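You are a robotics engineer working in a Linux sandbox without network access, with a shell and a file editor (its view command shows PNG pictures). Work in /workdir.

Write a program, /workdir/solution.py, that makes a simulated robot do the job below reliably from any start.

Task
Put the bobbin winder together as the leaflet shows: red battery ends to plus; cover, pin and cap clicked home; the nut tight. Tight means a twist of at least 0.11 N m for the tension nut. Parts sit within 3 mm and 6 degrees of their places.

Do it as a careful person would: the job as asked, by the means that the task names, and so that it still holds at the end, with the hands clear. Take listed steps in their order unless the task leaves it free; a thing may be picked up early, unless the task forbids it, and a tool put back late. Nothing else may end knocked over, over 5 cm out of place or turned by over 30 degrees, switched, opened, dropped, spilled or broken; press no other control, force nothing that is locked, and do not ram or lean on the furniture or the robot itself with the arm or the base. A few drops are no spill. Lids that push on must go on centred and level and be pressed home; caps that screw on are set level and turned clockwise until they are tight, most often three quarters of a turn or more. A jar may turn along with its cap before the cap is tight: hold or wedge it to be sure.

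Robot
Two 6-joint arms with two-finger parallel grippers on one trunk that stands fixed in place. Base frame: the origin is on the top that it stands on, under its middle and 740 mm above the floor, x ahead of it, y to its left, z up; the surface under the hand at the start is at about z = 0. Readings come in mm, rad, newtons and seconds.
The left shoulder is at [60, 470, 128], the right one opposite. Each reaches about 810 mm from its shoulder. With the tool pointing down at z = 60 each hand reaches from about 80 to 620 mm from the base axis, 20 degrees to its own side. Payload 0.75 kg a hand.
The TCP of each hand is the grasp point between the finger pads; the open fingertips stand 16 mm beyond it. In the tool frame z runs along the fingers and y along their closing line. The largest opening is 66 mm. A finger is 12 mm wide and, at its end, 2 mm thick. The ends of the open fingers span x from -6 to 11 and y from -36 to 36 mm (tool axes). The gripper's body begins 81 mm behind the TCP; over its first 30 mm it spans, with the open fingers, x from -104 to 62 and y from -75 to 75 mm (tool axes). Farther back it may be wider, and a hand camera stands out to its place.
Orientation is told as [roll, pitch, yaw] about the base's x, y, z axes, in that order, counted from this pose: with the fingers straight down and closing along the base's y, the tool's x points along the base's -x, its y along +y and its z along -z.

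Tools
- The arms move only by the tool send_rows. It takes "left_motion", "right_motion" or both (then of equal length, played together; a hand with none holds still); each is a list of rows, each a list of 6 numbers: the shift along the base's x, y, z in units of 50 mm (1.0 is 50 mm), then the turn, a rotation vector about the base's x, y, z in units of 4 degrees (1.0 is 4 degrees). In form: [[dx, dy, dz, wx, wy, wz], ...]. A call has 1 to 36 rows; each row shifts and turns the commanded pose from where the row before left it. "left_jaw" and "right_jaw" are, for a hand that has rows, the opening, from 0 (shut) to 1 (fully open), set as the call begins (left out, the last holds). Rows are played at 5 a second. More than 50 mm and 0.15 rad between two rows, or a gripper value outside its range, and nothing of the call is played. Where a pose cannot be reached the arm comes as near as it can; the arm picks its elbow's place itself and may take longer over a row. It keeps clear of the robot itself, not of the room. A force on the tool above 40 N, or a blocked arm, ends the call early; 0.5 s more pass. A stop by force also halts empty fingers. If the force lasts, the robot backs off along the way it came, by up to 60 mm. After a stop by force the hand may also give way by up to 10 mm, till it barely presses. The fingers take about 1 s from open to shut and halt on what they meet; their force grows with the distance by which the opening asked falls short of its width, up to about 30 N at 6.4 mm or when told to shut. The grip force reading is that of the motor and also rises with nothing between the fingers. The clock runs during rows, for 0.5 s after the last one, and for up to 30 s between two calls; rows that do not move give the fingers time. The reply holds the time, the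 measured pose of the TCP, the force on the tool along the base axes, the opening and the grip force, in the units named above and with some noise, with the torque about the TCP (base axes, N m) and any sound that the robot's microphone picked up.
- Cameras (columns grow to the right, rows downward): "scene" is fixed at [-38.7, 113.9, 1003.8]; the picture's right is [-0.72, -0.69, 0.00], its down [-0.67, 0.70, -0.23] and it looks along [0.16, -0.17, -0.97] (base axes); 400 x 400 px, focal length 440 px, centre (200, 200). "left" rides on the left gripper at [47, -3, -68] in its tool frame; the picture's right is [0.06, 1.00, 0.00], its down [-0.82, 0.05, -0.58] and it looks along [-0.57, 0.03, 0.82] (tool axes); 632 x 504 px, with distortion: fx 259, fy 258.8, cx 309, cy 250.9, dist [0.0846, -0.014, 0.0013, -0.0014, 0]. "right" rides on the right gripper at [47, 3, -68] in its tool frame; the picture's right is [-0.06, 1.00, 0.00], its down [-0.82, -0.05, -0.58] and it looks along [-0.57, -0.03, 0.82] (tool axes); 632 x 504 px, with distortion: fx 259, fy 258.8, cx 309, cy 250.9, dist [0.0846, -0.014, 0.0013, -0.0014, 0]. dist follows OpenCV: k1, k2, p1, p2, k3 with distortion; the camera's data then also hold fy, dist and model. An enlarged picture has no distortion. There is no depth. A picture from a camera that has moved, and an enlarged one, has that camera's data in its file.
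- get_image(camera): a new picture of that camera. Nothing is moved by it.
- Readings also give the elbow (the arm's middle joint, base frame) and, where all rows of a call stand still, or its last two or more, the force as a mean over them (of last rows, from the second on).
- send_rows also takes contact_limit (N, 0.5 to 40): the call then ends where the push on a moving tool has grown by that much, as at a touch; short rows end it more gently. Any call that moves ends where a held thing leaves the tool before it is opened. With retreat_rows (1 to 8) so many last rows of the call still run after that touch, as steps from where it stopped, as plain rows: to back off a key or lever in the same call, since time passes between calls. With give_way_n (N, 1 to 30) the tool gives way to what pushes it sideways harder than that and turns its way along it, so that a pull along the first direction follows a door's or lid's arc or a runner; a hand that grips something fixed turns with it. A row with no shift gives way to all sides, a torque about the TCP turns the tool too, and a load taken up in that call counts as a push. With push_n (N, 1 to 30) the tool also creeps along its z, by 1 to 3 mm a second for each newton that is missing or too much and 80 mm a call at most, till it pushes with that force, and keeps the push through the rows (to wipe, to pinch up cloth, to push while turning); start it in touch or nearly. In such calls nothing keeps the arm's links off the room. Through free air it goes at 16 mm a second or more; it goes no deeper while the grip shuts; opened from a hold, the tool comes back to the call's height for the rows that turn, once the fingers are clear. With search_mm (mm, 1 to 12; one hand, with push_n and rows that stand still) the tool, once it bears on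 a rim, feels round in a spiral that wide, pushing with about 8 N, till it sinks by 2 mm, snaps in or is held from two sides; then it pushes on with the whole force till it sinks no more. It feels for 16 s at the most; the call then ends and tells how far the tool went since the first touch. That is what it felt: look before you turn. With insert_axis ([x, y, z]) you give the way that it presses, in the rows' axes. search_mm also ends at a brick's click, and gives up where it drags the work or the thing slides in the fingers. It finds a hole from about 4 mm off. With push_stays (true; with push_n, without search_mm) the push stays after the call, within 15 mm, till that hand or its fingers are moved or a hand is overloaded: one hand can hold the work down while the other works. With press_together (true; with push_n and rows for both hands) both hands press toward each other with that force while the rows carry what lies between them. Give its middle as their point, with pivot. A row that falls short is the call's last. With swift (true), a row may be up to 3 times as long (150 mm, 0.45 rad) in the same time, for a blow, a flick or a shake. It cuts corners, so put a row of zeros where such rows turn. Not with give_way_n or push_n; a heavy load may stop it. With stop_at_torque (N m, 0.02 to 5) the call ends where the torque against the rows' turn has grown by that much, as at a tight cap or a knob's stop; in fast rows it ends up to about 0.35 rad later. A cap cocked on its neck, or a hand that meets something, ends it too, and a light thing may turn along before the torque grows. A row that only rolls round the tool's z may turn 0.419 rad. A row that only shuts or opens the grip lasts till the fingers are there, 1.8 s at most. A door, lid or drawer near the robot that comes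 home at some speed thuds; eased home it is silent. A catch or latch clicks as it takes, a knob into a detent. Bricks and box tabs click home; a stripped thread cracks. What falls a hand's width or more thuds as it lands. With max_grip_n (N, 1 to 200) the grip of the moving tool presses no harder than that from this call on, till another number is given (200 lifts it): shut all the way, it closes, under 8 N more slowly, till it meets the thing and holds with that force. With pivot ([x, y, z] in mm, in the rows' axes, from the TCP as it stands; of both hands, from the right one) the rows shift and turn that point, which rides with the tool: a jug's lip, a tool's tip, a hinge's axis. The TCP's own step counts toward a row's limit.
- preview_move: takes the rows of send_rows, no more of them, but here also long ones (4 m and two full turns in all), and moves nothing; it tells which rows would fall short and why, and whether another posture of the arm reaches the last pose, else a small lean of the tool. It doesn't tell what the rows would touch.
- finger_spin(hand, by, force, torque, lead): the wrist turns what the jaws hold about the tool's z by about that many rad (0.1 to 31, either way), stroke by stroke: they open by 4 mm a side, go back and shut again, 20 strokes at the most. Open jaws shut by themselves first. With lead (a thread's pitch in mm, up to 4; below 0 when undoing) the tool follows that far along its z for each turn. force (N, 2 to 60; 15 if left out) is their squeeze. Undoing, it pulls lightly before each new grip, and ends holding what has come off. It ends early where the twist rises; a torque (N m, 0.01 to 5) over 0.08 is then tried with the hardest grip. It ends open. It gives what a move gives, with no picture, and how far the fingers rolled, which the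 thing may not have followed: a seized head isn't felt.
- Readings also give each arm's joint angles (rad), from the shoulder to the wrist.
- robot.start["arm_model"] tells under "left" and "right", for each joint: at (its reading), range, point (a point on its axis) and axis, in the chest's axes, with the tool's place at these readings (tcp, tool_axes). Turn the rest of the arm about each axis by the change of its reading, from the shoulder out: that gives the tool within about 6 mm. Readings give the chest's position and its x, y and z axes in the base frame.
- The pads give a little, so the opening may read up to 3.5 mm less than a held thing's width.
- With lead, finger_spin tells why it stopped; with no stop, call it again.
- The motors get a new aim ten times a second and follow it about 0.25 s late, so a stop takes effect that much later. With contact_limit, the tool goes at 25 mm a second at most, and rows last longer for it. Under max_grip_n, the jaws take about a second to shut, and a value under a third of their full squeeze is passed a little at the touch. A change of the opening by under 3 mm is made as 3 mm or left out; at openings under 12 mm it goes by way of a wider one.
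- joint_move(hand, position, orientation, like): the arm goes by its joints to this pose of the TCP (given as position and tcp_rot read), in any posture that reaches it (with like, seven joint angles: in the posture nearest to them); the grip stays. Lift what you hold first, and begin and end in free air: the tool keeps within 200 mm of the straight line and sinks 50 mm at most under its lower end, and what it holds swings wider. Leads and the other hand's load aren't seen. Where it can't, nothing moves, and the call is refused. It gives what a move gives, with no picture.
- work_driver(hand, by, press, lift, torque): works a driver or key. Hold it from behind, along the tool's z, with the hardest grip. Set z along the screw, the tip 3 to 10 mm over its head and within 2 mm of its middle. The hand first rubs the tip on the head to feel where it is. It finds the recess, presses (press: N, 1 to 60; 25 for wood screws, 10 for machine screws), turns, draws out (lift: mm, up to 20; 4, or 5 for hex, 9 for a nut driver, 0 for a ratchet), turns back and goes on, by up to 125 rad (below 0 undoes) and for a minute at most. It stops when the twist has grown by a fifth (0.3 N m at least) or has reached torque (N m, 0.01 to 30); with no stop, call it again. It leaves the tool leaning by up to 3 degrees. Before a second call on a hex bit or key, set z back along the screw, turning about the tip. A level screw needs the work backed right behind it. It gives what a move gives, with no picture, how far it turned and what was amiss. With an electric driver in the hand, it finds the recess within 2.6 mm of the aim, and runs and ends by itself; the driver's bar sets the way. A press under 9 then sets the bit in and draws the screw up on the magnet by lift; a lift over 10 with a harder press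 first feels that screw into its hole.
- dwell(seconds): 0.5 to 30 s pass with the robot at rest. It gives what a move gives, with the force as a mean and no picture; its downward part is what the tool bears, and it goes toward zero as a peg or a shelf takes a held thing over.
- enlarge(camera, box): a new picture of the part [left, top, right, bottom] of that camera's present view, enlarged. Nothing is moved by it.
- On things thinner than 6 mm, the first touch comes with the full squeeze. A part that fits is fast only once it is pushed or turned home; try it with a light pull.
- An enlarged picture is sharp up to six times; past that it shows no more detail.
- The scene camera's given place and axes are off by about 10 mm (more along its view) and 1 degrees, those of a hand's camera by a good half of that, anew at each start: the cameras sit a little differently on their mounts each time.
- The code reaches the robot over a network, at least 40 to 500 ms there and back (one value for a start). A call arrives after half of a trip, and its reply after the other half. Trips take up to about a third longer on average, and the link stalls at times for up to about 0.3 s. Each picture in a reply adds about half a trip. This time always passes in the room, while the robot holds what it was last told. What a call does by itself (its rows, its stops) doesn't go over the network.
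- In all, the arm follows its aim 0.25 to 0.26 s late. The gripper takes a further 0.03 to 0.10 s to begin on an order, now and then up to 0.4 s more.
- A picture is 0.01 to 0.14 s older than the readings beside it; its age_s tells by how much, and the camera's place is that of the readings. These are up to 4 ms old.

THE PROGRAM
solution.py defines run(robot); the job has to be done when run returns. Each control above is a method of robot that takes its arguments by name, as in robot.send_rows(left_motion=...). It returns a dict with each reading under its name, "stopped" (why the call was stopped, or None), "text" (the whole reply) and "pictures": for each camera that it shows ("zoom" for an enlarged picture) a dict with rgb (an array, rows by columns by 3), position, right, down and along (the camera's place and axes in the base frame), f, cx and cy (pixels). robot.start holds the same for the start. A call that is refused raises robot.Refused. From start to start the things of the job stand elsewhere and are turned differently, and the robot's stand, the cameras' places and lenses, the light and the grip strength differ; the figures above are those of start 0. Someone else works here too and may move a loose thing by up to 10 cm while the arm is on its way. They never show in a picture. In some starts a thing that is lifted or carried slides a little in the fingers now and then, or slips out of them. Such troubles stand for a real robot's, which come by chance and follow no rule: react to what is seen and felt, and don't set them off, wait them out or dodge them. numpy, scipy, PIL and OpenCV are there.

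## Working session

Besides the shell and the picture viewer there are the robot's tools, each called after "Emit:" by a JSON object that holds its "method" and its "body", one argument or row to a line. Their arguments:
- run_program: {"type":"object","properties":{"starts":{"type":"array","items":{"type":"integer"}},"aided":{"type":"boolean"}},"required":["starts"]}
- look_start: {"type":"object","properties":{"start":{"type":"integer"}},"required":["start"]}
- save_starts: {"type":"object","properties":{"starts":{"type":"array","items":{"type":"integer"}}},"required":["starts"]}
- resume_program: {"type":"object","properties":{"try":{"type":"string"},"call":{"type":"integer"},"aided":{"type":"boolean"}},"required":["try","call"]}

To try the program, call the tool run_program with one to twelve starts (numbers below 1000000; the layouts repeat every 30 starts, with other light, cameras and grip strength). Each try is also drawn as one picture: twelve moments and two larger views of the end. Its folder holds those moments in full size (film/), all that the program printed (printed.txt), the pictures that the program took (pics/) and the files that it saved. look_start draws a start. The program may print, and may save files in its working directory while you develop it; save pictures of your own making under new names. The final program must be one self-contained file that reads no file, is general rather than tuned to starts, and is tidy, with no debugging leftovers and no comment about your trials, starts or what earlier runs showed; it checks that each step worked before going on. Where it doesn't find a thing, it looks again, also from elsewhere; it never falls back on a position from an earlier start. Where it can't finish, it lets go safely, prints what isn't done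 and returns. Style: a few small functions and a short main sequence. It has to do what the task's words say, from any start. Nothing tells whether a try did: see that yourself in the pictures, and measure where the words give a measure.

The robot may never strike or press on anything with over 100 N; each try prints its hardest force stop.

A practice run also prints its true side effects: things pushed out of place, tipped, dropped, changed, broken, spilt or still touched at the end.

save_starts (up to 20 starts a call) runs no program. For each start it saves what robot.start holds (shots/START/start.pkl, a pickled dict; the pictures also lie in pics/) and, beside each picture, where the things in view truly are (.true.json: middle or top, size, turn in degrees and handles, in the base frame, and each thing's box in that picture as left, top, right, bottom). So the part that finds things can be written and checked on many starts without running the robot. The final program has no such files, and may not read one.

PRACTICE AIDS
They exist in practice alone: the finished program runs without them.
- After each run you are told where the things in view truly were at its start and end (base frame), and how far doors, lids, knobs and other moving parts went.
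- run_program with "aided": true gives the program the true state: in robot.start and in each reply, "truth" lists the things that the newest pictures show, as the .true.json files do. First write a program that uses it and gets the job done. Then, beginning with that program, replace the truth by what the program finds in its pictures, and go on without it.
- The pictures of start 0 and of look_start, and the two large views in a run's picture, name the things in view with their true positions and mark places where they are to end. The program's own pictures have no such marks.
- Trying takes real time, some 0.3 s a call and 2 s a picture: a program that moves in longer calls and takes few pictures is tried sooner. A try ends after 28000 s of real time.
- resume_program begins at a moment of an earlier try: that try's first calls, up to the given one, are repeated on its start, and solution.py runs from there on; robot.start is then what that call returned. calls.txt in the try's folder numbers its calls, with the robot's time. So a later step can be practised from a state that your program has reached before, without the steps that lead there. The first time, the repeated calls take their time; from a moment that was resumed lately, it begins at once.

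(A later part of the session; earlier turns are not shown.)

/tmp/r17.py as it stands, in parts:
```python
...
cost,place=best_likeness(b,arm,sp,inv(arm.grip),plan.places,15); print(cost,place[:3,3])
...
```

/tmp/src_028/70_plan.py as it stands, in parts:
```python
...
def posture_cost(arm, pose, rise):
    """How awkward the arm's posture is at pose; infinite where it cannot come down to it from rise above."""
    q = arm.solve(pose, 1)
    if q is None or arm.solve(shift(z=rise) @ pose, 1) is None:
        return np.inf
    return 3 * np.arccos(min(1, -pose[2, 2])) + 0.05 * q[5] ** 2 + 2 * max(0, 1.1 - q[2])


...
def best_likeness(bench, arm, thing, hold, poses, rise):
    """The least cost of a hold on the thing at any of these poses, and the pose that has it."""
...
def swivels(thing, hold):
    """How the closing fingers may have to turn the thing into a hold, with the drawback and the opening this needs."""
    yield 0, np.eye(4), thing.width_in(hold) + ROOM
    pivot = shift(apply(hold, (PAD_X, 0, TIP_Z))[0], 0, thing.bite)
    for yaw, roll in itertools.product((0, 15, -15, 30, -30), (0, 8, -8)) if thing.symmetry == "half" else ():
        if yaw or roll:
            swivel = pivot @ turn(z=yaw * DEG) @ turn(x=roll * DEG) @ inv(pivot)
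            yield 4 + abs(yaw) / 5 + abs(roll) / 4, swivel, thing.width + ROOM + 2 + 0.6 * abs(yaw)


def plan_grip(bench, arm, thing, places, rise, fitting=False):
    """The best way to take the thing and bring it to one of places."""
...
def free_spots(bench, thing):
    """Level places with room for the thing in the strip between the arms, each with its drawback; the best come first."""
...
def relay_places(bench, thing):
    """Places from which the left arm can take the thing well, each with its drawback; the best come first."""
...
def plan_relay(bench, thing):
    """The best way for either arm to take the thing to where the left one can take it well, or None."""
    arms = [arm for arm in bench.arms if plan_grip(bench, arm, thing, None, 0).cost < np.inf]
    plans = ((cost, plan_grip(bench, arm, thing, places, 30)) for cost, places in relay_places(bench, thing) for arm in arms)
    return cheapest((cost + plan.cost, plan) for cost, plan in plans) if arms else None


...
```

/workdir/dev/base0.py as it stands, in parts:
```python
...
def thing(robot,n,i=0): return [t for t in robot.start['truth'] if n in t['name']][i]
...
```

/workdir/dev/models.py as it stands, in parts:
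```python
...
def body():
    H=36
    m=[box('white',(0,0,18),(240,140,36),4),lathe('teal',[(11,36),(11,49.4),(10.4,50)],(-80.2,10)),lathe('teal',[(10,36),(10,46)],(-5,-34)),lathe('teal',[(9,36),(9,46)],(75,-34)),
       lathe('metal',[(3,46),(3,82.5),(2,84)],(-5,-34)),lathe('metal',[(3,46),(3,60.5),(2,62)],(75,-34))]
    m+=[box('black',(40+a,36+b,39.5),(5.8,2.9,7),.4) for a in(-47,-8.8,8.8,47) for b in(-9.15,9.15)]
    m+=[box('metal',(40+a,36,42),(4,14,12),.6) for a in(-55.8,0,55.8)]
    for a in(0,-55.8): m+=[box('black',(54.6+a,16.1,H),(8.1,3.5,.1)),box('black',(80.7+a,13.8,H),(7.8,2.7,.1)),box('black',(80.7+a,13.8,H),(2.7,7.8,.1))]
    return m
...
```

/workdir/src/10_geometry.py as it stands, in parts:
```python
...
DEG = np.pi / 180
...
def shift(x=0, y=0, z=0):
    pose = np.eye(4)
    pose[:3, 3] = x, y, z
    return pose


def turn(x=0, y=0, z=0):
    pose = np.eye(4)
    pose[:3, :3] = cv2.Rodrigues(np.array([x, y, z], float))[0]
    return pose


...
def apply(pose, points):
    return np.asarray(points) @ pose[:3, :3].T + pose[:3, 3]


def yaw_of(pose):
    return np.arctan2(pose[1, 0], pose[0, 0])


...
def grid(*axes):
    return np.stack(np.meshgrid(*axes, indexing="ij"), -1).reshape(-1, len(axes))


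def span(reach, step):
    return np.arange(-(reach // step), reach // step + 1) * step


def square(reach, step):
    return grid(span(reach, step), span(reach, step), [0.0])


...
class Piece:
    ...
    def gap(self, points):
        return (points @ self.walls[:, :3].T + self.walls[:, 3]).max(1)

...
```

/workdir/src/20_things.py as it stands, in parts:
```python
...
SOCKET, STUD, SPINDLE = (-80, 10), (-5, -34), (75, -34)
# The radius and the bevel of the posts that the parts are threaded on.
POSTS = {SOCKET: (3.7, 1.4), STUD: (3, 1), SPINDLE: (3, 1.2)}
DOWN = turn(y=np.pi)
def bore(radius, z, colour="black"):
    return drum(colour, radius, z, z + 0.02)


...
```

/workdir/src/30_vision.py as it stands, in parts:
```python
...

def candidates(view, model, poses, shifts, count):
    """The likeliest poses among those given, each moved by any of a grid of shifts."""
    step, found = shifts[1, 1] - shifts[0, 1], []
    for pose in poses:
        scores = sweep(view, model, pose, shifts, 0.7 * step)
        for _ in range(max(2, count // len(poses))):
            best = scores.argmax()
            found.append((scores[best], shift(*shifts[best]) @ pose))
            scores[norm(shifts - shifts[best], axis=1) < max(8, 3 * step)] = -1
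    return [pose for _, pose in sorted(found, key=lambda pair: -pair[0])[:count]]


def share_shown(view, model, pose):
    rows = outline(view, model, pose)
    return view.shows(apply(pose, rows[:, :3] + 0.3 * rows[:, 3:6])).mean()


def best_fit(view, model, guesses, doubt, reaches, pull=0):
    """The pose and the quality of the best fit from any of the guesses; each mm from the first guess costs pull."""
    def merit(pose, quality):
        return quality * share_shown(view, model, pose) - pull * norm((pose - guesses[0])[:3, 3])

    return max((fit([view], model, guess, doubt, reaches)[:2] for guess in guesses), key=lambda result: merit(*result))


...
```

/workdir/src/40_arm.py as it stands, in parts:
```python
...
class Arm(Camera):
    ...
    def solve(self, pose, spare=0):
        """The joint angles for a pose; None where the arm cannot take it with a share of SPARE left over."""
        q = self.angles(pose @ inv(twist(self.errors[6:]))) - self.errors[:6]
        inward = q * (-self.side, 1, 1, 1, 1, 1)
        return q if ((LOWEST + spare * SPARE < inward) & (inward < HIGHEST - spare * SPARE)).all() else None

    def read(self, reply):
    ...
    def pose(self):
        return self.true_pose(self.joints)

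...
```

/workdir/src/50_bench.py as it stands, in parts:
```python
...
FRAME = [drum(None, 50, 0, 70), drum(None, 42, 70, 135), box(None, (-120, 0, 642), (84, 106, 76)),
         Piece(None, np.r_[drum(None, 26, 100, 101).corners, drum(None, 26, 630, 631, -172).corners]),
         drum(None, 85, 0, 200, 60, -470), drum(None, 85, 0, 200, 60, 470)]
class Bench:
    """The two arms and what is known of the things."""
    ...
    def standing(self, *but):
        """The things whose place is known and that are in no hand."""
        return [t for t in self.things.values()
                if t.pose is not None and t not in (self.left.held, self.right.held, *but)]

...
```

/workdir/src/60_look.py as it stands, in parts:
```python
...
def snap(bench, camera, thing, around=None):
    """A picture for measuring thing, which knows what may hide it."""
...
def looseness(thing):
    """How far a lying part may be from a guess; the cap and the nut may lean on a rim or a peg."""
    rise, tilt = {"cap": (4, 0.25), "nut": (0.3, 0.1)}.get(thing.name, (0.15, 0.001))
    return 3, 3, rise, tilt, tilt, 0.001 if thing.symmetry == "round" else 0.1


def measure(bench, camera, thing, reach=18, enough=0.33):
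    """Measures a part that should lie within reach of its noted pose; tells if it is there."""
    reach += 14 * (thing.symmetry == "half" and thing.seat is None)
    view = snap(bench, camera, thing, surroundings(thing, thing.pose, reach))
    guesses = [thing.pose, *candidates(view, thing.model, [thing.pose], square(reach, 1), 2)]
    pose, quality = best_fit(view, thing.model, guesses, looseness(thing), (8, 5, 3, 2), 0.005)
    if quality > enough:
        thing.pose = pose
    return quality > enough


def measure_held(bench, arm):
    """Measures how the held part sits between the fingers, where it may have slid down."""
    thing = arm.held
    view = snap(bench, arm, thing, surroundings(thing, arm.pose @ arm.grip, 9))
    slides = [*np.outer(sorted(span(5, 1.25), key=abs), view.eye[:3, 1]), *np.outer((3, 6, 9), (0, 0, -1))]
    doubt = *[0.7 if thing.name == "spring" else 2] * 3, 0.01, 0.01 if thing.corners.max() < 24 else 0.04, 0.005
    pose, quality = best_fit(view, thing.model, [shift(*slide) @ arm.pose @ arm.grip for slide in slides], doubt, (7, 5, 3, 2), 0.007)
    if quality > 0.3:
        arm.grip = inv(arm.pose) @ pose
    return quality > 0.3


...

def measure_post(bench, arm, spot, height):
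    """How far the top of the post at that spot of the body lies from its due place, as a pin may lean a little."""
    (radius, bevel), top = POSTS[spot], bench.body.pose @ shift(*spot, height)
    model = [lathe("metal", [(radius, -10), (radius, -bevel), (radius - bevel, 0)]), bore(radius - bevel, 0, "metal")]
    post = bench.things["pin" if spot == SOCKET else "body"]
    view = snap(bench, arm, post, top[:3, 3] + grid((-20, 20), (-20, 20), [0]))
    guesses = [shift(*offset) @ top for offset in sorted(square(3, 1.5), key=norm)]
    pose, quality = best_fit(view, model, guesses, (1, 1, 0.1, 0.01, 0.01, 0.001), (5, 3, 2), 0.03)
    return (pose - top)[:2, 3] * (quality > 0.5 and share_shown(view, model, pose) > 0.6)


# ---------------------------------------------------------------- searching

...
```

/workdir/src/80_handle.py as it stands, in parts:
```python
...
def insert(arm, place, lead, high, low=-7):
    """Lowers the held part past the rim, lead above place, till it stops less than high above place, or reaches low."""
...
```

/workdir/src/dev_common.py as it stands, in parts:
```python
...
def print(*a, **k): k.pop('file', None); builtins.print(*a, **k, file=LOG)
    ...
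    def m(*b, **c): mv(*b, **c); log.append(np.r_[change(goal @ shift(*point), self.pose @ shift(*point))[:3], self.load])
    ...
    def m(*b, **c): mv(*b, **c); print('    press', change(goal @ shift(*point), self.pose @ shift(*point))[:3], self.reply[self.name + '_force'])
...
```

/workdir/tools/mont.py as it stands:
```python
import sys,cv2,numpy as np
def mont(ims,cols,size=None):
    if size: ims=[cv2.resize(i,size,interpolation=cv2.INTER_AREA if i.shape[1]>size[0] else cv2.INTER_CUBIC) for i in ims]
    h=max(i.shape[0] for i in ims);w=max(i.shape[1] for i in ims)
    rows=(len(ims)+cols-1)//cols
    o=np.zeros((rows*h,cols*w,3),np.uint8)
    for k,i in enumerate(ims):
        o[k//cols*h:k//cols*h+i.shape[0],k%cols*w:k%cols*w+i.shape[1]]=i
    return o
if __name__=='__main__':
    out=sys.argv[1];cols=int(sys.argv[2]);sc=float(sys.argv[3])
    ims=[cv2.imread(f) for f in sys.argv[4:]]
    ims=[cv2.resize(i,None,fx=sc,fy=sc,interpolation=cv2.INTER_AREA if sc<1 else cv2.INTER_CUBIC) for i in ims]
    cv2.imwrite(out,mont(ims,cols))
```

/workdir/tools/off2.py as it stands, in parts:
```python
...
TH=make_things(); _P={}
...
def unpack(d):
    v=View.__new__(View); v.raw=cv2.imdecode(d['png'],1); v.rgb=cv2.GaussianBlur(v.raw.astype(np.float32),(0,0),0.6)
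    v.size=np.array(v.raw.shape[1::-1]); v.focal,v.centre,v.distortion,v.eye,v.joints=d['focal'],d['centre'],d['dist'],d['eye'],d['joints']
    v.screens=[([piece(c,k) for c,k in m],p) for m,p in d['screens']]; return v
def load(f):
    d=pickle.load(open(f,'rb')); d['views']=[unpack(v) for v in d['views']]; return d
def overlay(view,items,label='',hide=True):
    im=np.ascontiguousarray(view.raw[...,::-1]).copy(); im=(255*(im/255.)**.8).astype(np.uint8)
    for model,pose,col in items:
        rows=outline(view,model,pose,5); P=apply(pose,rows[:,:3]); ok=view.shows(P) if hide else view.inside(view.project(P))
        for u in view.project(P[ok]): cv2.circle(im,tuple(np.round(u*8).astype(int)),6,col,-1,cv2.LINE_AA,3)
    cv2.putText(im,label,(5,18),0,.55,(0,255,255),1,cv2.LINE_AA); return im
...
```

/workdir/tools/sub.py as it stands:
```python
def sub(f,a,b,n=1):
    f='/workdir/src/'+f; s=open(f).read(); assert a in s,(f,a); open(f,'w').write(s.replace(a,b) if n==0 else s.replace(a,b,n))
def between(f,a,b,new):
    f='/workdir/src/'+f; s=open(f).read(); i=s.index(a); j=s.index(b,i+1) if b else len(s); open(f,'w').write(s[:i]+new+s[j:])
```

View /tmp/m.png

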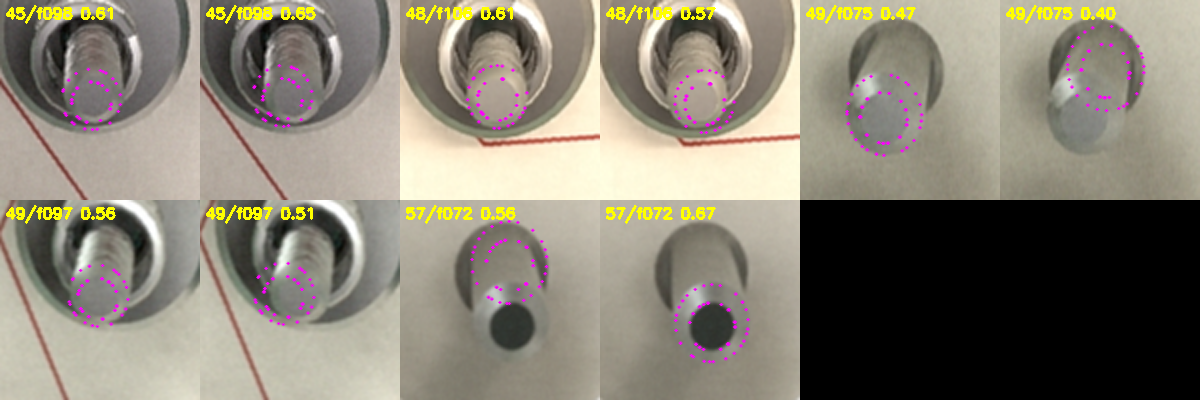

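```bash
cd /workdir && grep -h "cover" runs/030_start50/log.txt | head -30; echo; grep -H "measure.*cover" runs/0{28,29,30}_start*/log.txt | awk -F'runs/' '{print $2}' | sed 's/\/log.txt://' | awk '{q=0; for(i=1;i<=NF;i++) if($i ~ /^q=/) q=substr($i,3); if (q<0.72) print}' | head -50
```

```text
  [018] measure s cover q=0.00 s=1.0 at (219.5,-238,8) tilt 0.0 d=(0,0,0,0,0,0)
  [029] measure s cover q=0.94 s=0.9 at (520.3,-352,0) tilt 0.0 d=(0,-0.1,0,0,0,0)
search_small scene [('first battery', [250.0, -98.0, 8.0]), ('second battery', [195.0, -98.0, 8.0]), ('cover', [520.0, -352.0, -0.0]), ('pin', [374.0, -289.0, 8.0]), ('rest', [376.0, -153.0, 15.0]), ('spool', [389.0, -224.0, 8.0]), ('cap', [375.0, -88.0, 16.0]), ('first disc', [310.0, -88.0, 16.0]), ('second disc', [310.0, -138.0, 16.0]), ('spring', [300.0, -234.0, 8.0]), ('nut', [232.0, -217.0, 8.0]), ('bobbin', [310.0, -289.0, 14.0])] t=112 cpu=63 call=88
-- advance cover call 158 t=282
take relay right cover 2.0 lean 0 t=282 cpu=69
  [039] measure r cover q=0.91 s=1.0 at (520.8,-348.8,0.2) tilt 0.0 d=(2.8,1.6,0.2,0,0,0.4)
-- advance cover call 169 t=308
  [040] measure_held r cover q=0.96 s=0.8 at (313.3,11.3,38.6) tilt 0.8 d=(-1,0,-0.6,-0.2,0.6,-0.1)
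-- advance cover call 178 t=327
take fit left cover 2.4 lean 0 t=327 cpu=71
  [041] measure l cover q=0.52 s=1.0 at (336.7,37.2,0) tilt 0.0 d=(31.4,11,0,0,0,-3.5)
SETBACK the cover has moved
Trying again: the cover has moved.
-- advance cover call 184 t=346
take fit left cover 3.5 lean 0 t=346 cpu=71
  [042] measure l cover q=0.49 s=1.0 at (336.9,37.4,0) tilt 0.0 d=(0.3,0.2,0,0,0,-0.3)
-- advance cover call 194 t=366
  [043] measure_held l cover q=0.56 s=0.9 at (183.8,202.9,90.8) tilt 0.5 d=(0.2,-0.1,0.8,0,-0.1,0.1)
SETBACK the cover does not go into its seat
Trying again: the cover does not go into its seat.
-- advance cover call 342 t=598
  [045] measure_held l cover q=0.58 s=0.8 at (184.2,202.6,90.5) tilt 1.7 d=(-0.2,0,0,0,-1.4,0.2)
SETBACK the cover does not go into its seat
Trying again: the cover does not go into its seat.
-- advance cover call 479 t=805
  [047] measure_held l cover q=0.66 s=0.8 at (299.5,37.4,36.3) tilt 0.3 d=(0,0,0.2,0,-0.4,0.1)
-- advance cover call 489 t=825
take fit left cover 4.6 lean 0 t=825 cpu=77
  [048] measure l cover q=0.52 s=0.8 at (301,30.3,0) tilt 0.0 d=(5.4,-1,0,0,0,-0.6)
-- advance cover call 500 t=842

028_start30  [050] measure l cover q=0.68 at (239.9,34.7,0.2) tilt 0.0 d=(-1.8,-0.9,0.2,0,0,-0.3)
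028_start30  [053] measure l cover q=0.68 at (66.1,205.3,36.4) tilt 0.7 d=(3.2,-0.7,0.2,0,0,0.3)
028_start31  [018] measure s cover q=0.11 at (172.9,-312.3,8) tilt 0.0 d=(22.2,-17.2,0,0,0,-0.1)
028_start31  [029] measure s cover q=0.47 at (190.6,-257.5,8) tilt 0.0 d=(0.2,-0.4,0,0,0,-0.1)
028_start31  [030] measure s cover q=0.46 at (190.7,-257.5,8) tilt 0.0 d=(0,-0.4,0,0,0,-0.1)
028_start31  [032] measure s cover q=0.47 at (190.7,-257.4,8) tilt 0.0 d=(-9.5,-0.3,0,0,0,0)
028_start31  [033] measure l cover q=0.00 at (187.1,-313.1,8) tilt 0.0 d=(23,-3.1,0,0,0,0)
028_start31  [034] measure l cover q=0.23 at (207.8,-274.1,8) tilt 0.0 d=(-16,17.8,0,0,0,0.1)
028_start31  [046] measure r cover q=0.36 at (200.5,-288.7,8) tilt 0.0 d=(-23.1,-20,0,0,0,-1)
028_start36  [018] measure s cover q=0.05 at (216.8,-273,8) tilt 0.0 d=(19.2,-9.1,0,0,0,-1.7)
028_start41  [018] measure s cover q=0.12 at (207.9,-265.2,8) tilt 0.0 d=(17.7,-1.5,0,0,0,0.3)
029_start43  [018] measure s cover q=0.01 s=1.0 at (194.2,-194.4,8) tilt 0.0 d=(-1,0.1,0,0,0,0.1)
029_start43  [028] measure s cover q=0.69 s=1.0 at (218.4,-211.8,8) tilt 0.0 d=(0.6,-0.1,0,0,0,-0.2)
029_start44  [018] measure s cover q=0.00 s=0.3 at (127.8,-191.1,8) tilt 0.0 d=(0,0.1,0,0,0,-0.1)
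029_start44  [050] measure l cover q=0.42 s=0.8 at (259.7,22.9,0) tilt 0.0 d=(6.7,25.5,0,0,0,0.5)
029_start44  [051] measure r cover q=0.42 s=0.9 at (286.9,24,0) tilt 0.0 d=(-27.2,-0.7,0,0,0,0)
029_start44  [052] measure l cover q=0.65 s=1.0 at (286.4,23.6,0.1) tilt 0.0 d=(0.5,0.4,0.2,0,0,0)
029_start45  [018] measure s cover q=0.37 s=0.9 at (126.7,-197.9,8) tilt 0.0 d=(-17.1,-22.7,0,0,0,-12.6)
029_start45  [028] measure s cover q=0.50 s=1.0 at (127.7,-181.6,8) tilt 0.0 d=(0.3,-0.2,0,0,0,0)
030_start46  [018] measure s cover q=0.07 s=0.2 at (132.7,-193.8,8) tilt 0.0 d=(0,-0.1,0,0,0,-0.1)
030_start46  [033] measure s cover q=0.38 s=1.0 at (118.1,28.3,0) tilt 0.0 d=(5.2,0,0,0,0,0)
030_start46  [035] measure s cover q=0.38 s=1.0 at (118.2,28.3,0) tilt 0.0 d=(8.3,0,0,0,0,0.1)
030_start46  [036] measure r cover q=0.04 s=0.5 at (133.9,-193.9,8) tilt 0.0 d=(0.1,1,0,0,0,-1.3)
030_start46  [039] measure r cover q=0.10 s=1.0 at (132.7,-207,8) tilt 0.0 d=(13.1,-1,0,0,0,0)
030_start48  [018] measure s cover q=0.01 s=1.0 at (230.9,-292,8) tilt 0.0 d=(0,-1,0,0,0,2.6)
030_start48  [030] measure s cover q=0.69 s=1.0 at (452.9,-258.2,0) tilt 0.0 d=(-0.5,0,0,0,0,0)
030_start49  [018] measure s cover q=0.67 s=1.0 at (123.1,-197,8) tilt 0.0 d=(0.6,-0.3,0,0,0,-0.1)
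030_start50  [018] measure s cover q=0.00 s=1.0 at (219.5,-238,8) tilt 0.0 d=(0,0,0,0,0,0)
030_start50  [041] measure l cover q=0.52 s=1.0 at (336.7,37.2,0) tilt 0.0 d=(31.4,11,0,0,0,-3.5)
030_start50  [042] measure l cover q=0.49 s=1.0 at (336.9,37.4,0) tilt 0.0 d=(0.3,0.2,0,0,0,-0.3)
030_start50  [043] measure_held l cover q=0.56 s=0.9 at (183.8,202.9,90.8) tilt 0.5 d=(0.2,-0.1,0.8,0,-0.1,0.1)
030_start50  [045] measure_held l cover q=0.58 s=0.8 at (184.2,202.6,90.5) tilt 1.7 d=(-0.2,0,0,0,-1.4,0.2)
030_start50  [047] measure_held l cover q=0.66 s=0.8 at (299.5,37.4,36.3) tilt 0.3 d=(0,0,0.2,0,-0.4,0.1)
030_start50  [048] measure l cover q=0.52 s=0.8 at (301,30.3,0) tilt 0.0 d=(5.4,-1,0,0,0,-0.6)
030_start50  [049] measure_held l cover q=0.57 s=0.7 at (183.3,202.6,90.1) tilt 0.9 d=(-1.1,0,1.1,0,0.5,-0.1)
030_start50  [051] measure_held l cover q=0.51 s=0.7 at (183.6,202.7,88.2) tilt 1.1 d=(-0.2,-0.1,-0.7,0.1,-0.5,0.1)
030_start50  [053] measure_held l cover q=0.56 s=0.7 at (297,36,34.9) tilt 4.8 d=(1.4,0,-1.1,0,-4.8,0)
030_start51  [018] measure s cover q=0.55 s=1.0 at (112,-187.9,8) tilt 0.0 d=(-3.5,-11.4,0,0,0,-6.5)
030_start52  [018] measure s cover q=0.10 s=1.0 at (188.7,-205.2,8) tilt 0.0 d=(15.4,6.2,0,0,0,-0.1)
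030_start53  [018] measure s cover q=0.47 s=1.0 at (213.6,-195.1,8) tilt 0.0 d=(-0.5,3.9,0,0,0,0.1)
030_start53  [042] measure s cover q=0.47 s=1.0 at (213.6,-195.2,8) tilt 0.0 d=(-0.4,3.9,0,0,0,0.1)
030_start55  [018] measure s cover q=0.48 s=1.0 at (133.7,-242.5,8) tilt 0.0 d=(0.2,-0.4,0,0,0,0)
030_start56  [019] measure s cover q=0.09 s=1.0 at (242.3,-207.3,8) tilt 0.0 d=(14.3,-4.8,0,0,0,-0.2)
030_start56  [029] measure s cover q=0.69 s=1.0 at (31.9,-150.2,0) tilt 0.0 d=(0,0.2,0,0,0,-0.1)
030_start56  [041] measure s cover q=0.09 s=1.0 at (238.8,-207.5,8) tilt 0.0 d=(14.3,-8.3,0,0,0,-0.2)
030_start56  [042] measure s cover q=0.69 s=1.0 at (31.9,-150.1,0) tilt 0.0 d=(-9,0.2,0,0,0,-0.1)
030_start56  [043] measure r cover q=0.00 s=0.9 at (246.5,-192.8,8) tilt 0.0 d=(0,0,0,0,0,0.1)
030_start56  [044] measure r cover q=0.41 s=0.8 at (293.1,23.8,0) tilt 0.0 d=(0,-0.1,0,0,0,0)
030_start56  [045] measure l cover q=0.38 s=1.0 at (319.1,18.8,0) tilt 0.0 d=(25.8,-6,0,0,0,0.2)
```

```bash
cd /workdir/runs && python ../tools/mont.py /tmp/m.png 3 0.75 030_start50/f041.jpg 030_start50/f043.jpg 029_start44/f050.jpg 029_start44/f051.jpg 030_start51/f018.jpg 030_start56/f044.jpg 028_start31/f029.jpg 030_start55/f018.jpg 030_start53/f018.jpg
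```

```text
(no output)
```

View /tmp/m.png

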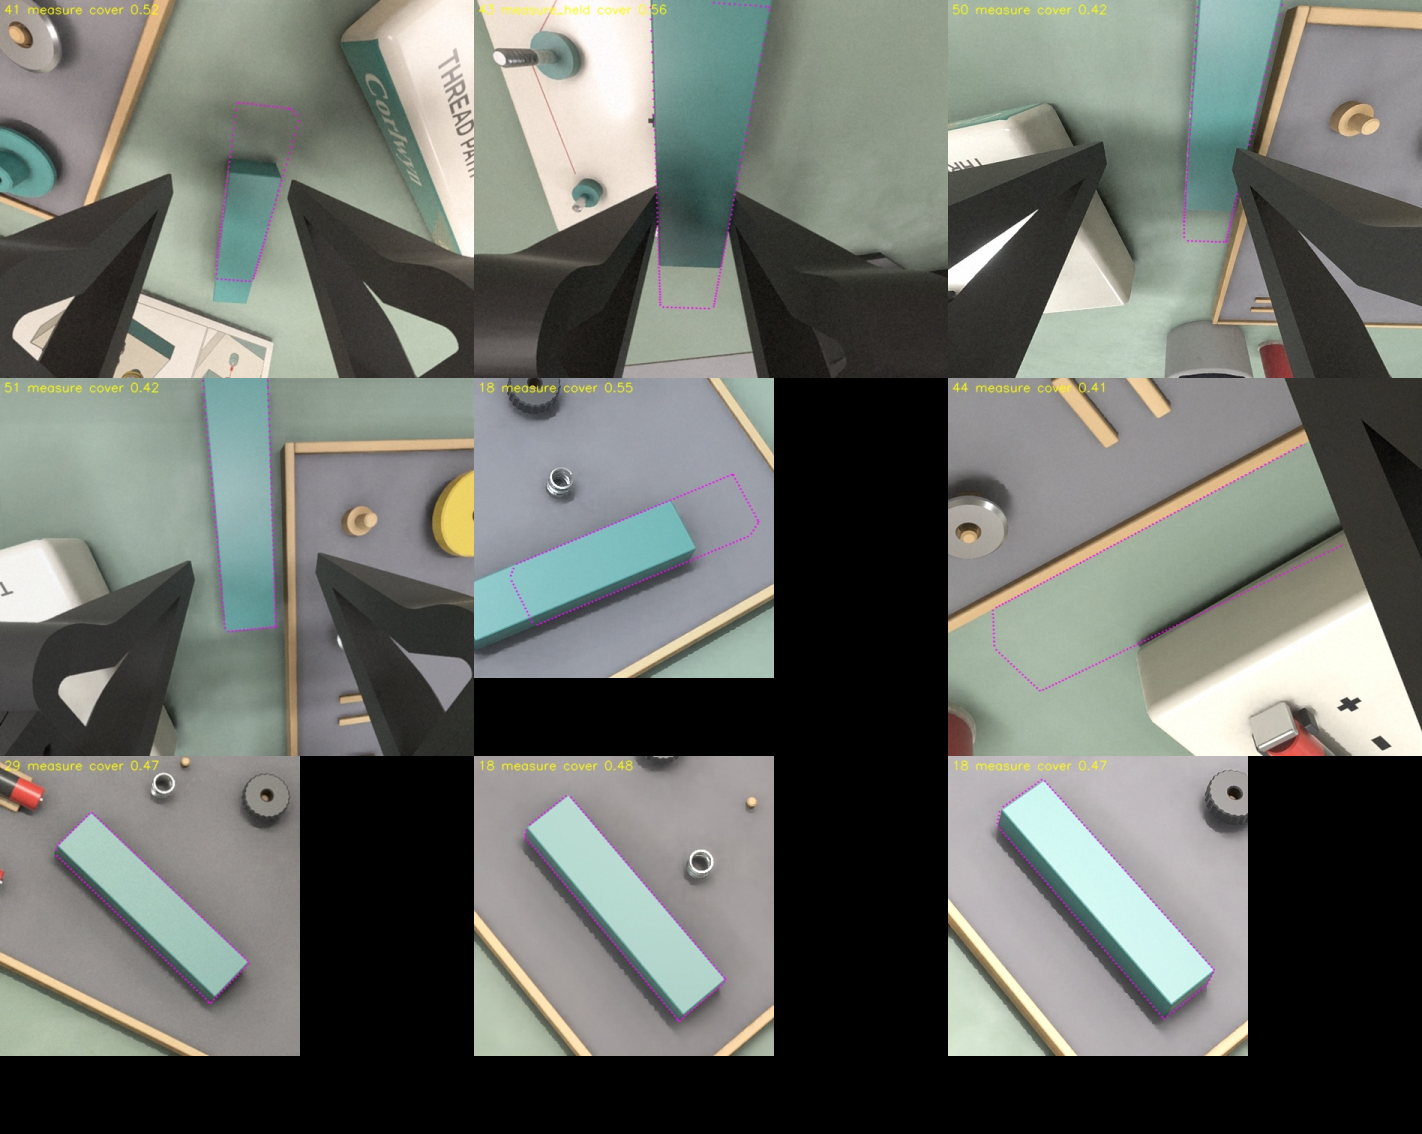

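```bash
cd /workdir && grep -H -A4 "^take .* cover .*lean [1-9]" runs/02[5-9]_start*/log.txt runs/030_start*/log.txt | sed 's/runs\///; s/\/log.txt//' | cut -c1-200 | head -70; ls runs/030_start56 | head -20; ls shots | tr '\n' ' '
```

```text
026_start0:take right cover 10.8 lean 10 t=395 cpu=63
026_start0-  [042] measure r cover q=0.88 at (123.8,-191,8.6) tilt 0.0 d=(0.4,1.6,0.7,0,0,0.1)
026_start0-    lower r (0.2,0.7,18.2|2) (-0.4,-0.0,2.4|3) (-0.6,0.2,0.3|2)
026_start0-    width 27.8 28.6 23.8
026_start0-  [043] measure_held r cover q=0.94 at (290.2,47.4,38.7) tilt 0.6 d=(-0.9,0.1,0.2,-0.2,0.8,-0.2)
--
027_start21:take relay right cover 8.9 lean 8 t=302 cpu=76
027_start21-  [040] measure r cover q=0.81 at (120.4,-152.7,8) tilt 0.0 d=(0.2,-1.2,0,0,0,0.2)
027_start21-    lower r (0.5,0.6,17.2|2) (-0.2,0.8,3.1|3) (-0.1,0.7,1.3|3)
027_start21-    width 29.3 28.6 22.3
027_start21--- advance second battery call 178 t=336
--
028_start30:take fit left cover 10.2 lean 20 t=508 cpu=75
028_start30-  [050] measure l cover q=0.68 at (239.9,34.7,0.2) tilt 0.0 d=(-1.8,-0.9,0.2,0,0,-0.3)
028_start30-    lower l (0.5,0.7,15.6|1) (0.5,0.4,1.9|2) (0.2,0.4,-0.1|2)
028_start30-    width 27.7 28.6 23.3
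028_start30--- advance cover call 285 t=528
--
028_start30:take fit left cover 11.5 lean 29 t=581 cpu=77
028_start30-  [053] measure l cover q=0.68 at (66.1,205.3,36.4) tilt 0.7 d=(3.2,-0.7,0.2,0,0,0.3)
028_start30-    lower l (0.7,-1.0,16.5|2) (0.8,0.1,2.0|2) (0.3,-0.7,0.0|3)
028_start30-    width 27.7 28.6 22.3
028_start30--- advance cover call 326 t=600
--
028_start32:take relay right cover 6.7 lean 10 t=369 cpu=71
028_start32-  [046] measure r cover q=0.84 at (218.2,-220.5,8.1) tilt 0.0 d=(-4.8,-0.3,0.1,0,0,-0.2)
028_start32-    lower r (0.5,1.0,18.2|3) (-0.8,0.6,2.7|3) (-0.5,0.4,0.2|2)
028_start32-    width 27.7 28.6 26.9
028_start32--- advance cover call 219 t=402
--
029_start44:take fit left cover 10.2 lean 20 t=423 cpu=85
029_start44-  [046] measure l cover q=0.84 s=1.0 at (266.4,61,0.1) tilt 0.0 d=(1.2,0.6,0.1,0,0,-0.3)
029_start44-    lower l (0.5,-0.0,17.1|3) (0.1,1.0,1.9|2) (0.4,0.7,-0.0|3)
029_start44-    width 27.8 28.6 22.2
029_start44--- advance cover call 246 t=446
--
029_start44:take relay right cover 22.5 lean 21 t=532 cpu=111
029_start44-  [051] measure r cover q=0.42 s=0.9 at (286.9,24,0) tilt 0.0 d=(-27.2,-0.7,0,0,0,0)
029_start44-SETBACK the cover has moved
029_start44-Trying again: the cover has moved.
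029_start44--- advance cover call 288 t=577
029_start44:take fit left cover 12.2 lean 10 t=577 cpu=112
029_start44-  [052] measure l cover q=0.65 s=1.0 at (286.4,23.6,0.1) tilt 0.0 d=(0.5,0.4,0.2,0,0,0)
029_start44-    lower l (-0.2,0.2,17.2|3) (-0.2,0.1,1.7|2) (-0.0,-0.0,-0.8|2)
029_start44-    width 27.8 28.6 22.8
029_start44--- advance cover call 301 t=608
--
029_start45:take relay right cover 6.7 lean 20 t=432 cpu=89
029_start45-  [046] measure r cover q=0.88 s=0.8 at (127.4,-179.8,8.1) tilt 0.0 d=(1.8,0.5,0.1,0,0,0)
029_start45-    lower r (0.9,0.3,18.6|3) (0.4,0.6,4.0|4) (0.1,0.8,1.9|4)
029_start45-    width 27.9 28.6 26.9
029_start45--- advance cover call 243 t=461
--
030_start46:take relay right cover 5.0 lean 10 t=454 cpu=119
030_start46-  [053] measure r cover q=0.75 s=0.8 at (119.9,-209.3,8.3) tilt 0.0 d=(1.6,-1,0,0,0,-0.2)
030_start46-    lower r (0.3,1.0,17.8|2) (0.1,0.6,2.3|2) (0.1,0.5,0.9|2)
030_start46-    width 27.7 28.6 22.5
030_start46--- advance cover call 248 t=485
--
030_start51:take relay right cover 9.0 lean 8 t=342 cpu=59
030_start51-  [040] measure r cover q=0.92 s=1.0 at (119.5,-153.2,8) tilt 0.0 d=(-35.4,1.2,0,0,0,-0.1)
030_start51-SETBACK the cover has moved
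030_start51-Trying again: the cover has moved.
030_start51--- advance cover call 188 t=368
030_start51:take relay right cover 8.7 lean 8 t=368 cpu=66
030_start51-  [041] measure r cover q=0.84 s=0.9 at (119.2,-152.9,8) tilt 0.0 d=(-0.2,-0.3,0,0,0,0.1)
030_start51-    lower r (0.5,0.5,17.5|2) (0.1,0.3,2.4|2) (0.1,0.1,0.7|3)
030_start51-    width 29.0 28.6 24.1
030_start51--- advance cover call 197 t=389
--
calls.txt
f001.jpg
f001.pkl
f002.jpg
f002.pkl
f003.jpg
f003.pkl
f004.jpg
f004.pkl
f005.jpg
f005.pkl
f006.jpg
f006.pkl
f007.jpg
f007.pkl
f008.jpg
f008.pkl
f009.jpg
f009.pkl
f010.jpg
0 1 10 11 12 13 14 15 16 17 18 19 2 20 21 22 23 24 25 26 27 28 29 3 30 31 32 33 34 35 36 37 38 39 4 5 6 7 8 9 
```

```bash
cd /workdir && python - <<'E'
import json,glob,numpy as np
for s in range(30):
    f=f'shots/{s}/pics/000_scene.true.json'
    try: T=json.load(open(f))
    except Exception as e: print(s,'none'); continue
    T=T if isinstance(T,list) else T.get('things',T)
    o=[]
    for t in T:
        c=t.get('centre') or t.get('middle') or t.get('top')
        if 'cover' in t['name'] or 'tray'==t['name'][-4:] or (c[0]<120 and 'body' not in t['name']): o.append((t['name'][-14:],[round(x) for x in c[:2]],round(t.get('turn',t.get('turn_deg',0)) or 0)))
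    print(s,o)
print(T[0])
E
```

```text
0 [('battery', [104, -50], 0), ('battery cover', [129, -190], 0), ('spool cap', [112, -300], 0), ('rey parts tray', [194, -140], 0)]
1 [('g thread spool', [8, -218], 0), ('battery cover', [180, -257], 0), ('rey parts tray', [244, -240], 0)]
2 [('battery cover', [213, -221], 0), ('spool cap', [119, -151], 0), ('rey parts tray', [272, -142], 0)]
3 [('battery', [104, -50], 0), ('battery cover', [129, -190], 0), ('rey parts tray', [194, -140], 0)]
4 [('battery', [104, -100], 0), ('battery cover', [129, -240], 0), ('rey parts tray', [194, -190], 0)]
5 [('battery cover', [218, -178], 0), ('rey parts tray', [292, -142], 0)]
6 [('battery cover', [209, -271], 0), ('rey parts tray', [285, -201], 0)]
7 [('battery', [104, -50], 0), ('battery cover', [129, -190], 0), ('rey parts tray', [194, -140], 0)]
8 [('battery', [104, -50], 0), ('battery cover', [129, -190], 0), ('rey parts tray', [194, -140], 0)]
9 [('battery', [104, -50], 0), ('battery cover', [129, -190], 0), ('rey parts tray', [194, -140], 0)]
10 [('battery cover', [229, -190], 0), ('rey parts tray', [294, -140], 0)]
11 [('battery cover', [182, -225], 0), ('rey parts tray', [262, -194], 0)]
12 [('battery cover', [179, -190], 0), ('rey parts tray', [244, -140], 0)]
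13 [('g thread spool', [4, -113], 0), ('battery cover', [212, -216], 0), ('rey parts tray', [251, -149], 0)]
14 [('battery', [104, -50], 0), ('g thread spool', [-21, -93], 0), ('battery cover', [284, -367], 0), ('rey parts tray', [194, -140], 0)]
15 [('battery', [110, -79], 0), ('battery cover', [133, -184], 0), ('rey parts tray', [213, -153], 0)]
16 [('battery', [108, -60], 0), ('battery cover', [128, -214], 0), ('spool cap', [34, -173], 0), ('rey parts tray', [204, -144], 0)]
17 [('battery cover', [212, -194], 0), ('rey parts tray', [276, -143], 0)]
18 [('battery cover', [449, -257], 0), ('rey parts tray', [294, -240], 0)]
19 [('battery', [100, -56], 0), ('battery cover', [127, -196], 0), ('rey parts tray', [191, -145], 0)]
20 [('battery cover', [528, -352], 0), ('rey parts tray', [294, -190], 0)]
21 [('battery', [112, -50], 0), ('battery cover', [124, -152], 0), ('rey parts tray', [197, -145], 0)]
22 [('battery cover', [86, -218], 0), ('rey parts tray', [244, -140], 0)]
23 [('battery cover', [218, -195], 0), ('rey parts tray', [284, -145], 0)]
24 [('g thread spool', [92, -138], 0), ('battery cover', [179, -190], 0), ('rey parts tray', [244, -140], 0)]
25 [('battery', [104, -100], 0), ('battery cover', [129, -240], 0), ('rey parts tray', [194, -190], 0)]
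26 [('battery cover', [30, -150], 0), ('rey parts tray', [306, -142], 0)]
27 [('battery', [104, -50], 0), ('battery cover', [129, -190], 0), ('rey parts tray', [194, -140], 0)]
28 [('battery cover', [219, -169], 0), ('rey parts tray', [282, -141], 0)]
29 [('battery', [103, -113], 0), ('battery cover', [134, -252], 0), ('rey parts tray', [197, -199], 0)]
{'name': 'bobbin winder body', 'centre': [162.0, 147.0, 42.0], 'size': [240.0, 140.0, 84.0], 'yaw': 75.0, 'tilt': 0, 'foot_top_z': [0.0, 84.0], 'box': [58, 207, 183, 294]}
```

```bash
cd /workdir && python - <<'E'
import sys; sys.path.insert(0,'tools'); from sub import *
sub('70_plan.py','itertools.product((0, 15, -15, 30, -30), (0, 8, -8))','itertools.product((0, 15, -15, 30, -30, 42, -42), (0, 8, -8))')
E
cat > /tmp/p1.py <<'E'
exec(open('/workdir/tools/off2.py').read())
import time
class R: start=pickle.load(open('/workdir/shots/26/start.pkl','rb')); Refused=KeyError
def restore(bench, path):
    s = pickle.load(open(path, 'rb')); bench.scene.plain.eye = s['eye']; vars(bench).update(s['extra'])
    for n, (p, seat) in s['things'].items(): bench.things[n].pose, bench.things[n].seat = p, seat
    for a, v in zip((bench.left, bench.right), s['arms']):
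        a.errors, a.mount, a.told_mount, a.aim, a.joints, h, a.grip, a.tries = v; a.held = h and bench.things[h]
b=Bench(R); restore(b,'/workdir/runs/030_start56/s0155.pkl'); c=b.things['cover']; print(c.pose[:3,3],yaw_of(c.pose)/DEG, b.right.errors[:6]/DEG)
def show(p):
    if p is None or p.approach is None: return None
    T=c.pose@p.approach; return p.arm.name,round(p.cost,1),T[:3,3].round(),T[:3,2],round(p.opening),p.arm.solve(T)
t=time.time(); print(show(plan_grip(b,b.right,c,None,0)),time.time()-t); print(show(plan_relay(b,c)),time.time()-t)
if len(sys.argv)>1:
  for y in (-110,-150,-200,-250,-300):
    row=''
    for x in (-20,10,40,70,100):
        for yaw in range(0,180,15):
            c.pose=shift(x,y)@turn(z=yaw*DEG)
            if any((pc.gap(apply(c.pose,c.cloud))<3).any() for pc in FRAME): row+=' '; continue
            k=min(plan_grip(b,a,c,None,0).cost for a in b.arms); row+='X' if k==np.inf else '.' if k<10 else 'o'
        row+='|'
    print(y,row)
E
python /tmp/p1.py 1
```

```text
[  31.87 -150.16   -0.02] 94.79684930038103 [-0.35  0.06 -0.24  0.95 -0.77  1.78]
('right', np.float64(17.1), array([  37., -155.,   23.]), array([-0.4 ,  0.58, -0.71]), 58, array([ 1.3 ,  0.01,  2.63,  1.63,  0.59, -2.4 ])) 1.4284212589263916
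None 2.344820499420166
-110 oooX    o...|.oooo    ...|...ooooo....|....oooo....|.....oo.....|
-150 ..ooXXXoo...|...ooXooo...|....oooo....|.....ooo....|.....o......|
-200 ..oooXXooo..|...oooooo...|....ooooo...|....ooo.....|............|
-250 ...ooXXoooo.|...ooooooo..|....oooooo..|.....oooo...|............|
-300 ...oooXXoooo|....ooXooooo|....oooooooo|.....oooooo.|........oo..|
```

```bash
cd /workdir && cat > /tmp/p2.py <<'E'
exec(open('/tmp/p1.py').read().split("if len(sys.argv)")[0])
print([(t.name,t.pose[:2,3].round(),round(yaw_of(t.pose)/DEG)) for t in b.standing()])
fs=free_spots(b,c); print(len(fs))
p=plan_grip(b,b.right,c,None,0)
for cost,places in relay_places(b,c):
    print(round(cost,1),places[0][:3,3],round(yaw_of(places[0])/DEG),[round(posture_cost(b.right,pl@p.hold,30),1) for pl in places],best_likeness(b,b.right,c,p.hold,places,30)[0])
E
python /tmp/p2.py; ls runs/030_start56/film | head -3; ls runs/030_start56/*.png
```

```text
[  31.87 -150.16   -0.02] 94.79684930038103 [-0.35  0.06 -0.24  0.95 -0.77  1.78]
('right', np.float64(17.1), array([  37., -155.,   23.]), array([-0.4 ,  0.58, -0.71]), 58, array([ 1.3 ,  0.01,  2.63,  1.63,  0.59, -2.4 ])) 1.5006442070007324
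None 2.4465105533599854
[('body', array([237., 164.]), -82), ('tray', array([ 309., -140.]), -88), ('leaflet', array([576.,  52.]), -92), ('first battery', array([275., 157.]), -82), ('second battery', array([282., 101.]), -82), ('cover', array([  32., -150.]), 95), ('pin', array([ 405., -238.]), -88), ('rest', array([ 399., -102.]), -88), ('spool', array([415.,  52.]), 0), ('cap', array([392., 138.]), 180), ('first disc', array([331., -39.]), -88), ('second disc', array([333., -90.]), -88), ('spring', array([ 327., -197.]), 0), ('nut', array([ 264., -134.]), 0), ('bobbin', array([ 339., -240.]), -88)]
5
00_0s.png
01_41s.png
02_80s.png
runs/030_start56/film.png
```

View /workdir/runs/030_start56/film.png

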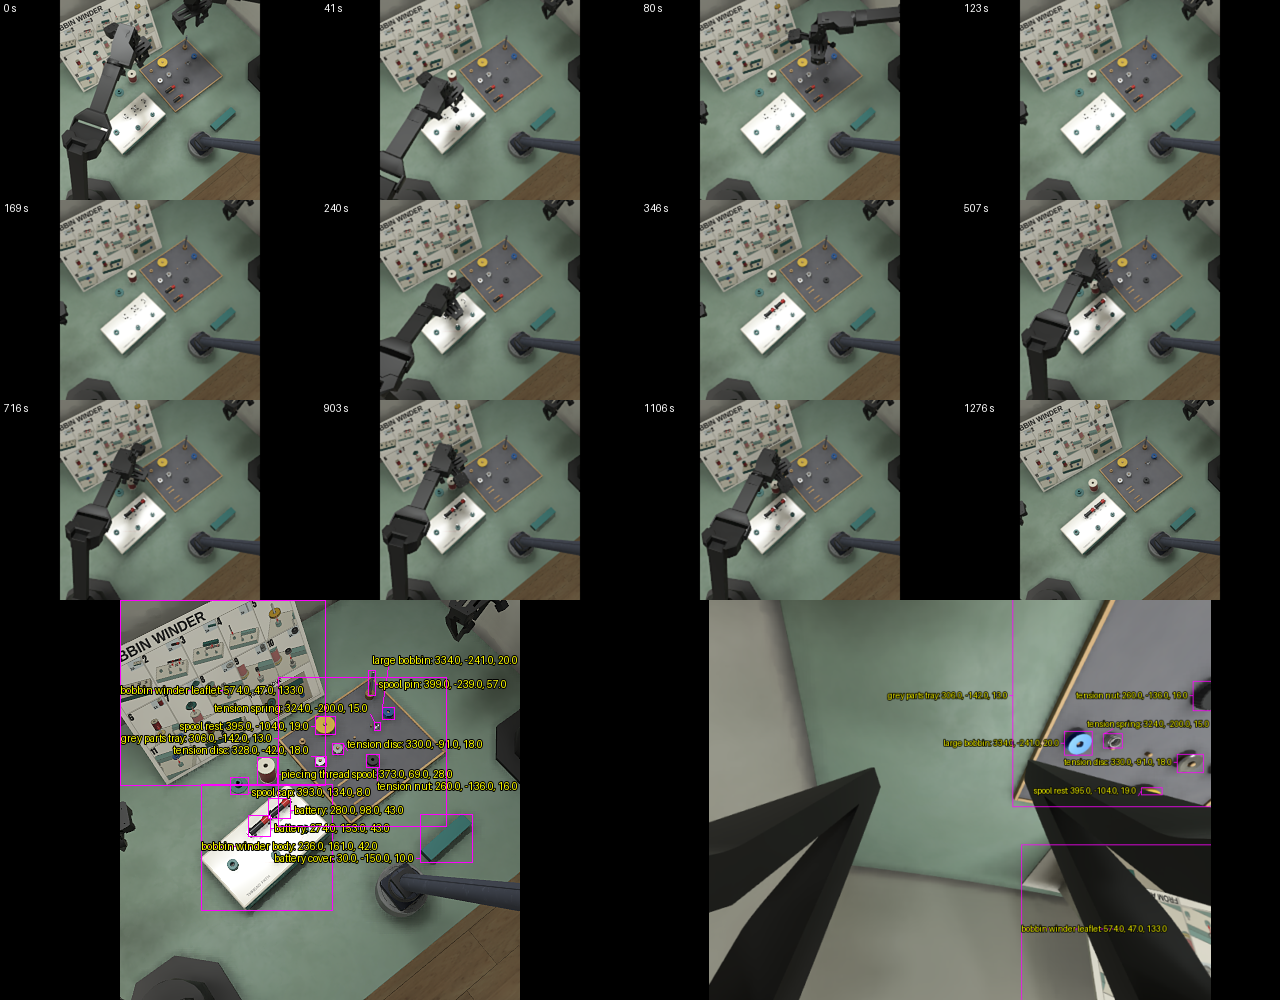

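```bash
cd /workdir && cp -r src /tmp/src_030 && python - <<'E'
import sys; sys.path.insert(0,'tools'); from sub import *
# candidates: general spacing
sub('30_vision.py','def candidates(view, model, poses, shifts, count):','def candidates(view, model, poses, shifts, count, apart=8):')
sub('30_vision.py','step, found = shifts[1, 1] - shifts[0, 1], []','step, found = norm((shifts[1] - shifts[0])[:2]), []')
sub('30_vision.py','< max(8, 3 * step)] = -1','< max(apart, 3 * step)] = -1')
# post
between('60_look.py','def measure_post(','# ---------------------------------------------------------------- searching','''def measure_post(bench, arm, spot, height):
    """How far the top of the post at that spot of the body lies from its due place, as a pin may lean a little."""
    (radius, bevel, play), top = POSTS[spot], bench.body.pose @ shift(*spot, height)
    model = [bore(radius, -bevel, "metal"), bore(radius - bevel, 0, "metal")]
    post = bench.things["pin" if spot == SOCKET else "body"]
    view = snap(bench, arm, post, top[:3, 3] + grid((-20, 20), (-20, 20), [0]))
    guesses = [top, *candidates(view, model, [top], square(play, 0.4), 10, 1.2)]
    pose, quality = best_fit(view, model, guesses, (1, 1, 0.1, 0.01, 0.01, 0.001), (4, 3, 2), 0.015)
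    return (pose - top)[:2, 3] * (quality > 0.45 and share_shown(view, model, pose) > 0.6)


''')
sub('20_things.py','''# The radius and the bevel of the posts that the parts are threaded on.
POSTS = {SOCKET: (3.7, 1.4), STUD: (3, 1), SPINDLE: (3, 1.2)}''','''# The posts that parts are threaded on: the radius, the bevel, and how far the top may be off its place.
POSTS = {SOCKET: (3.7, 1.4, 5.3), STUD: (3, 1, 3), SPINDLE: (3, 1.2, 3)}''')
# lengthwise
sub('60_look.py','''def measure(bench, camera, thing, reach=18''','''def locate(view, thing, guesses, doubt, reaches, pull):
    """The best fit of a part; the long cover also fits when slid along itself, so its ends are sought as well."""
    pose, quality = best_fit(view, thing.model, guesses, doubt, reaches, pull)
    if thing.symmetry == "half" and thing.seat is None:
        slid = candidates(view, thing.model, [pose], np.outer(span(80, 1), pose[:3, 0]), 3)
        return best_fit(view, thing.model, [pose, *slid], doubt, reaches, 0.001)
    return pose, quality


def measure(bench, camera, thing, reach=18''')
sub('60_look.py','pose, quality = best_fit(view, thing.model, guesses, looseness(thing), (8, 5, 3, 2), 0.005)','pose, quality = locate(view, thing, guesses, looseness(thing), (8, 5, 3, 2), 0.005)')
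sub('60_look.py','''    pose, quality = best_fit(view, thing.model, [shift(*slide) @ arm.pose @ arm.grip for slide in slides], doubt, (7, 5, 3, 2), 0.007)
''','''    guesses = [shift(*slide) @ arm.pose @ arm.grip for slide in slides]
    pose, quality = locate(view, thing, guesses, doubt, (7, 5, 3, 2), 0.007)
''')
E
cat tools/sub.py
cat > /tmp/h19.py <<'E'
exec(open('/workdir/tools/off2.py').read())
th=TH['cover']; ims=[]; n=0
for f in sorted(glob.glob('/workdir/runs/029_start*/f*.pkl')+glob.glob('/workdir/runs/030_start*/f*.pkl')):
    d=pickle.load(open(f,'rb'))
    if d['thing']!='cover' or d['kind'] not in('measure','measure_held'): continue
    v=unpack(d['views'][-1]); n+=1
    doubt=looseness(th) if d['kind']=='measure' else (2,2,2,.01,.04,.005)
    p,q=locate(v,th,[d['pose']],doubt,(8,5,3,2),0.005)
    dd=norm((p-d['pose'])[:3,3])
    if dd>1.5 and q>0.3:
        ims.append(cv2.resize(overlay(v,[(th.model,d['pose'],(0,255,255)),(th.model,p,(255,0,255))],f[-11:-4]+' %.2f>%.2f d%.0f'%(d['q'],q,dd)),(380,300)))
print(n,len(ims)); cv2.imwrite('/tmp/m.png',mont(ims,4))
E
time python /tmp/h19.py
```

```text
def sub(f,a,b,n=1):
    f='/workdir/src/'+f; s=open(f).read(); assert a in s,(f,a); open(f,'w').write(s.replace(a,b) if n==0 else s.replace(a,b,n))
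def between(f,a,b,new):
    f='/workdir/src/'+f; s=open(f).read(); i=s.index(a); j=s.index(b,i+1) if b else len(s); open(f,'w').write(s[:i]+new+s[j:])
122 13
real	0m25.881s
user	0m24.646s
sys	0m0.588s
```

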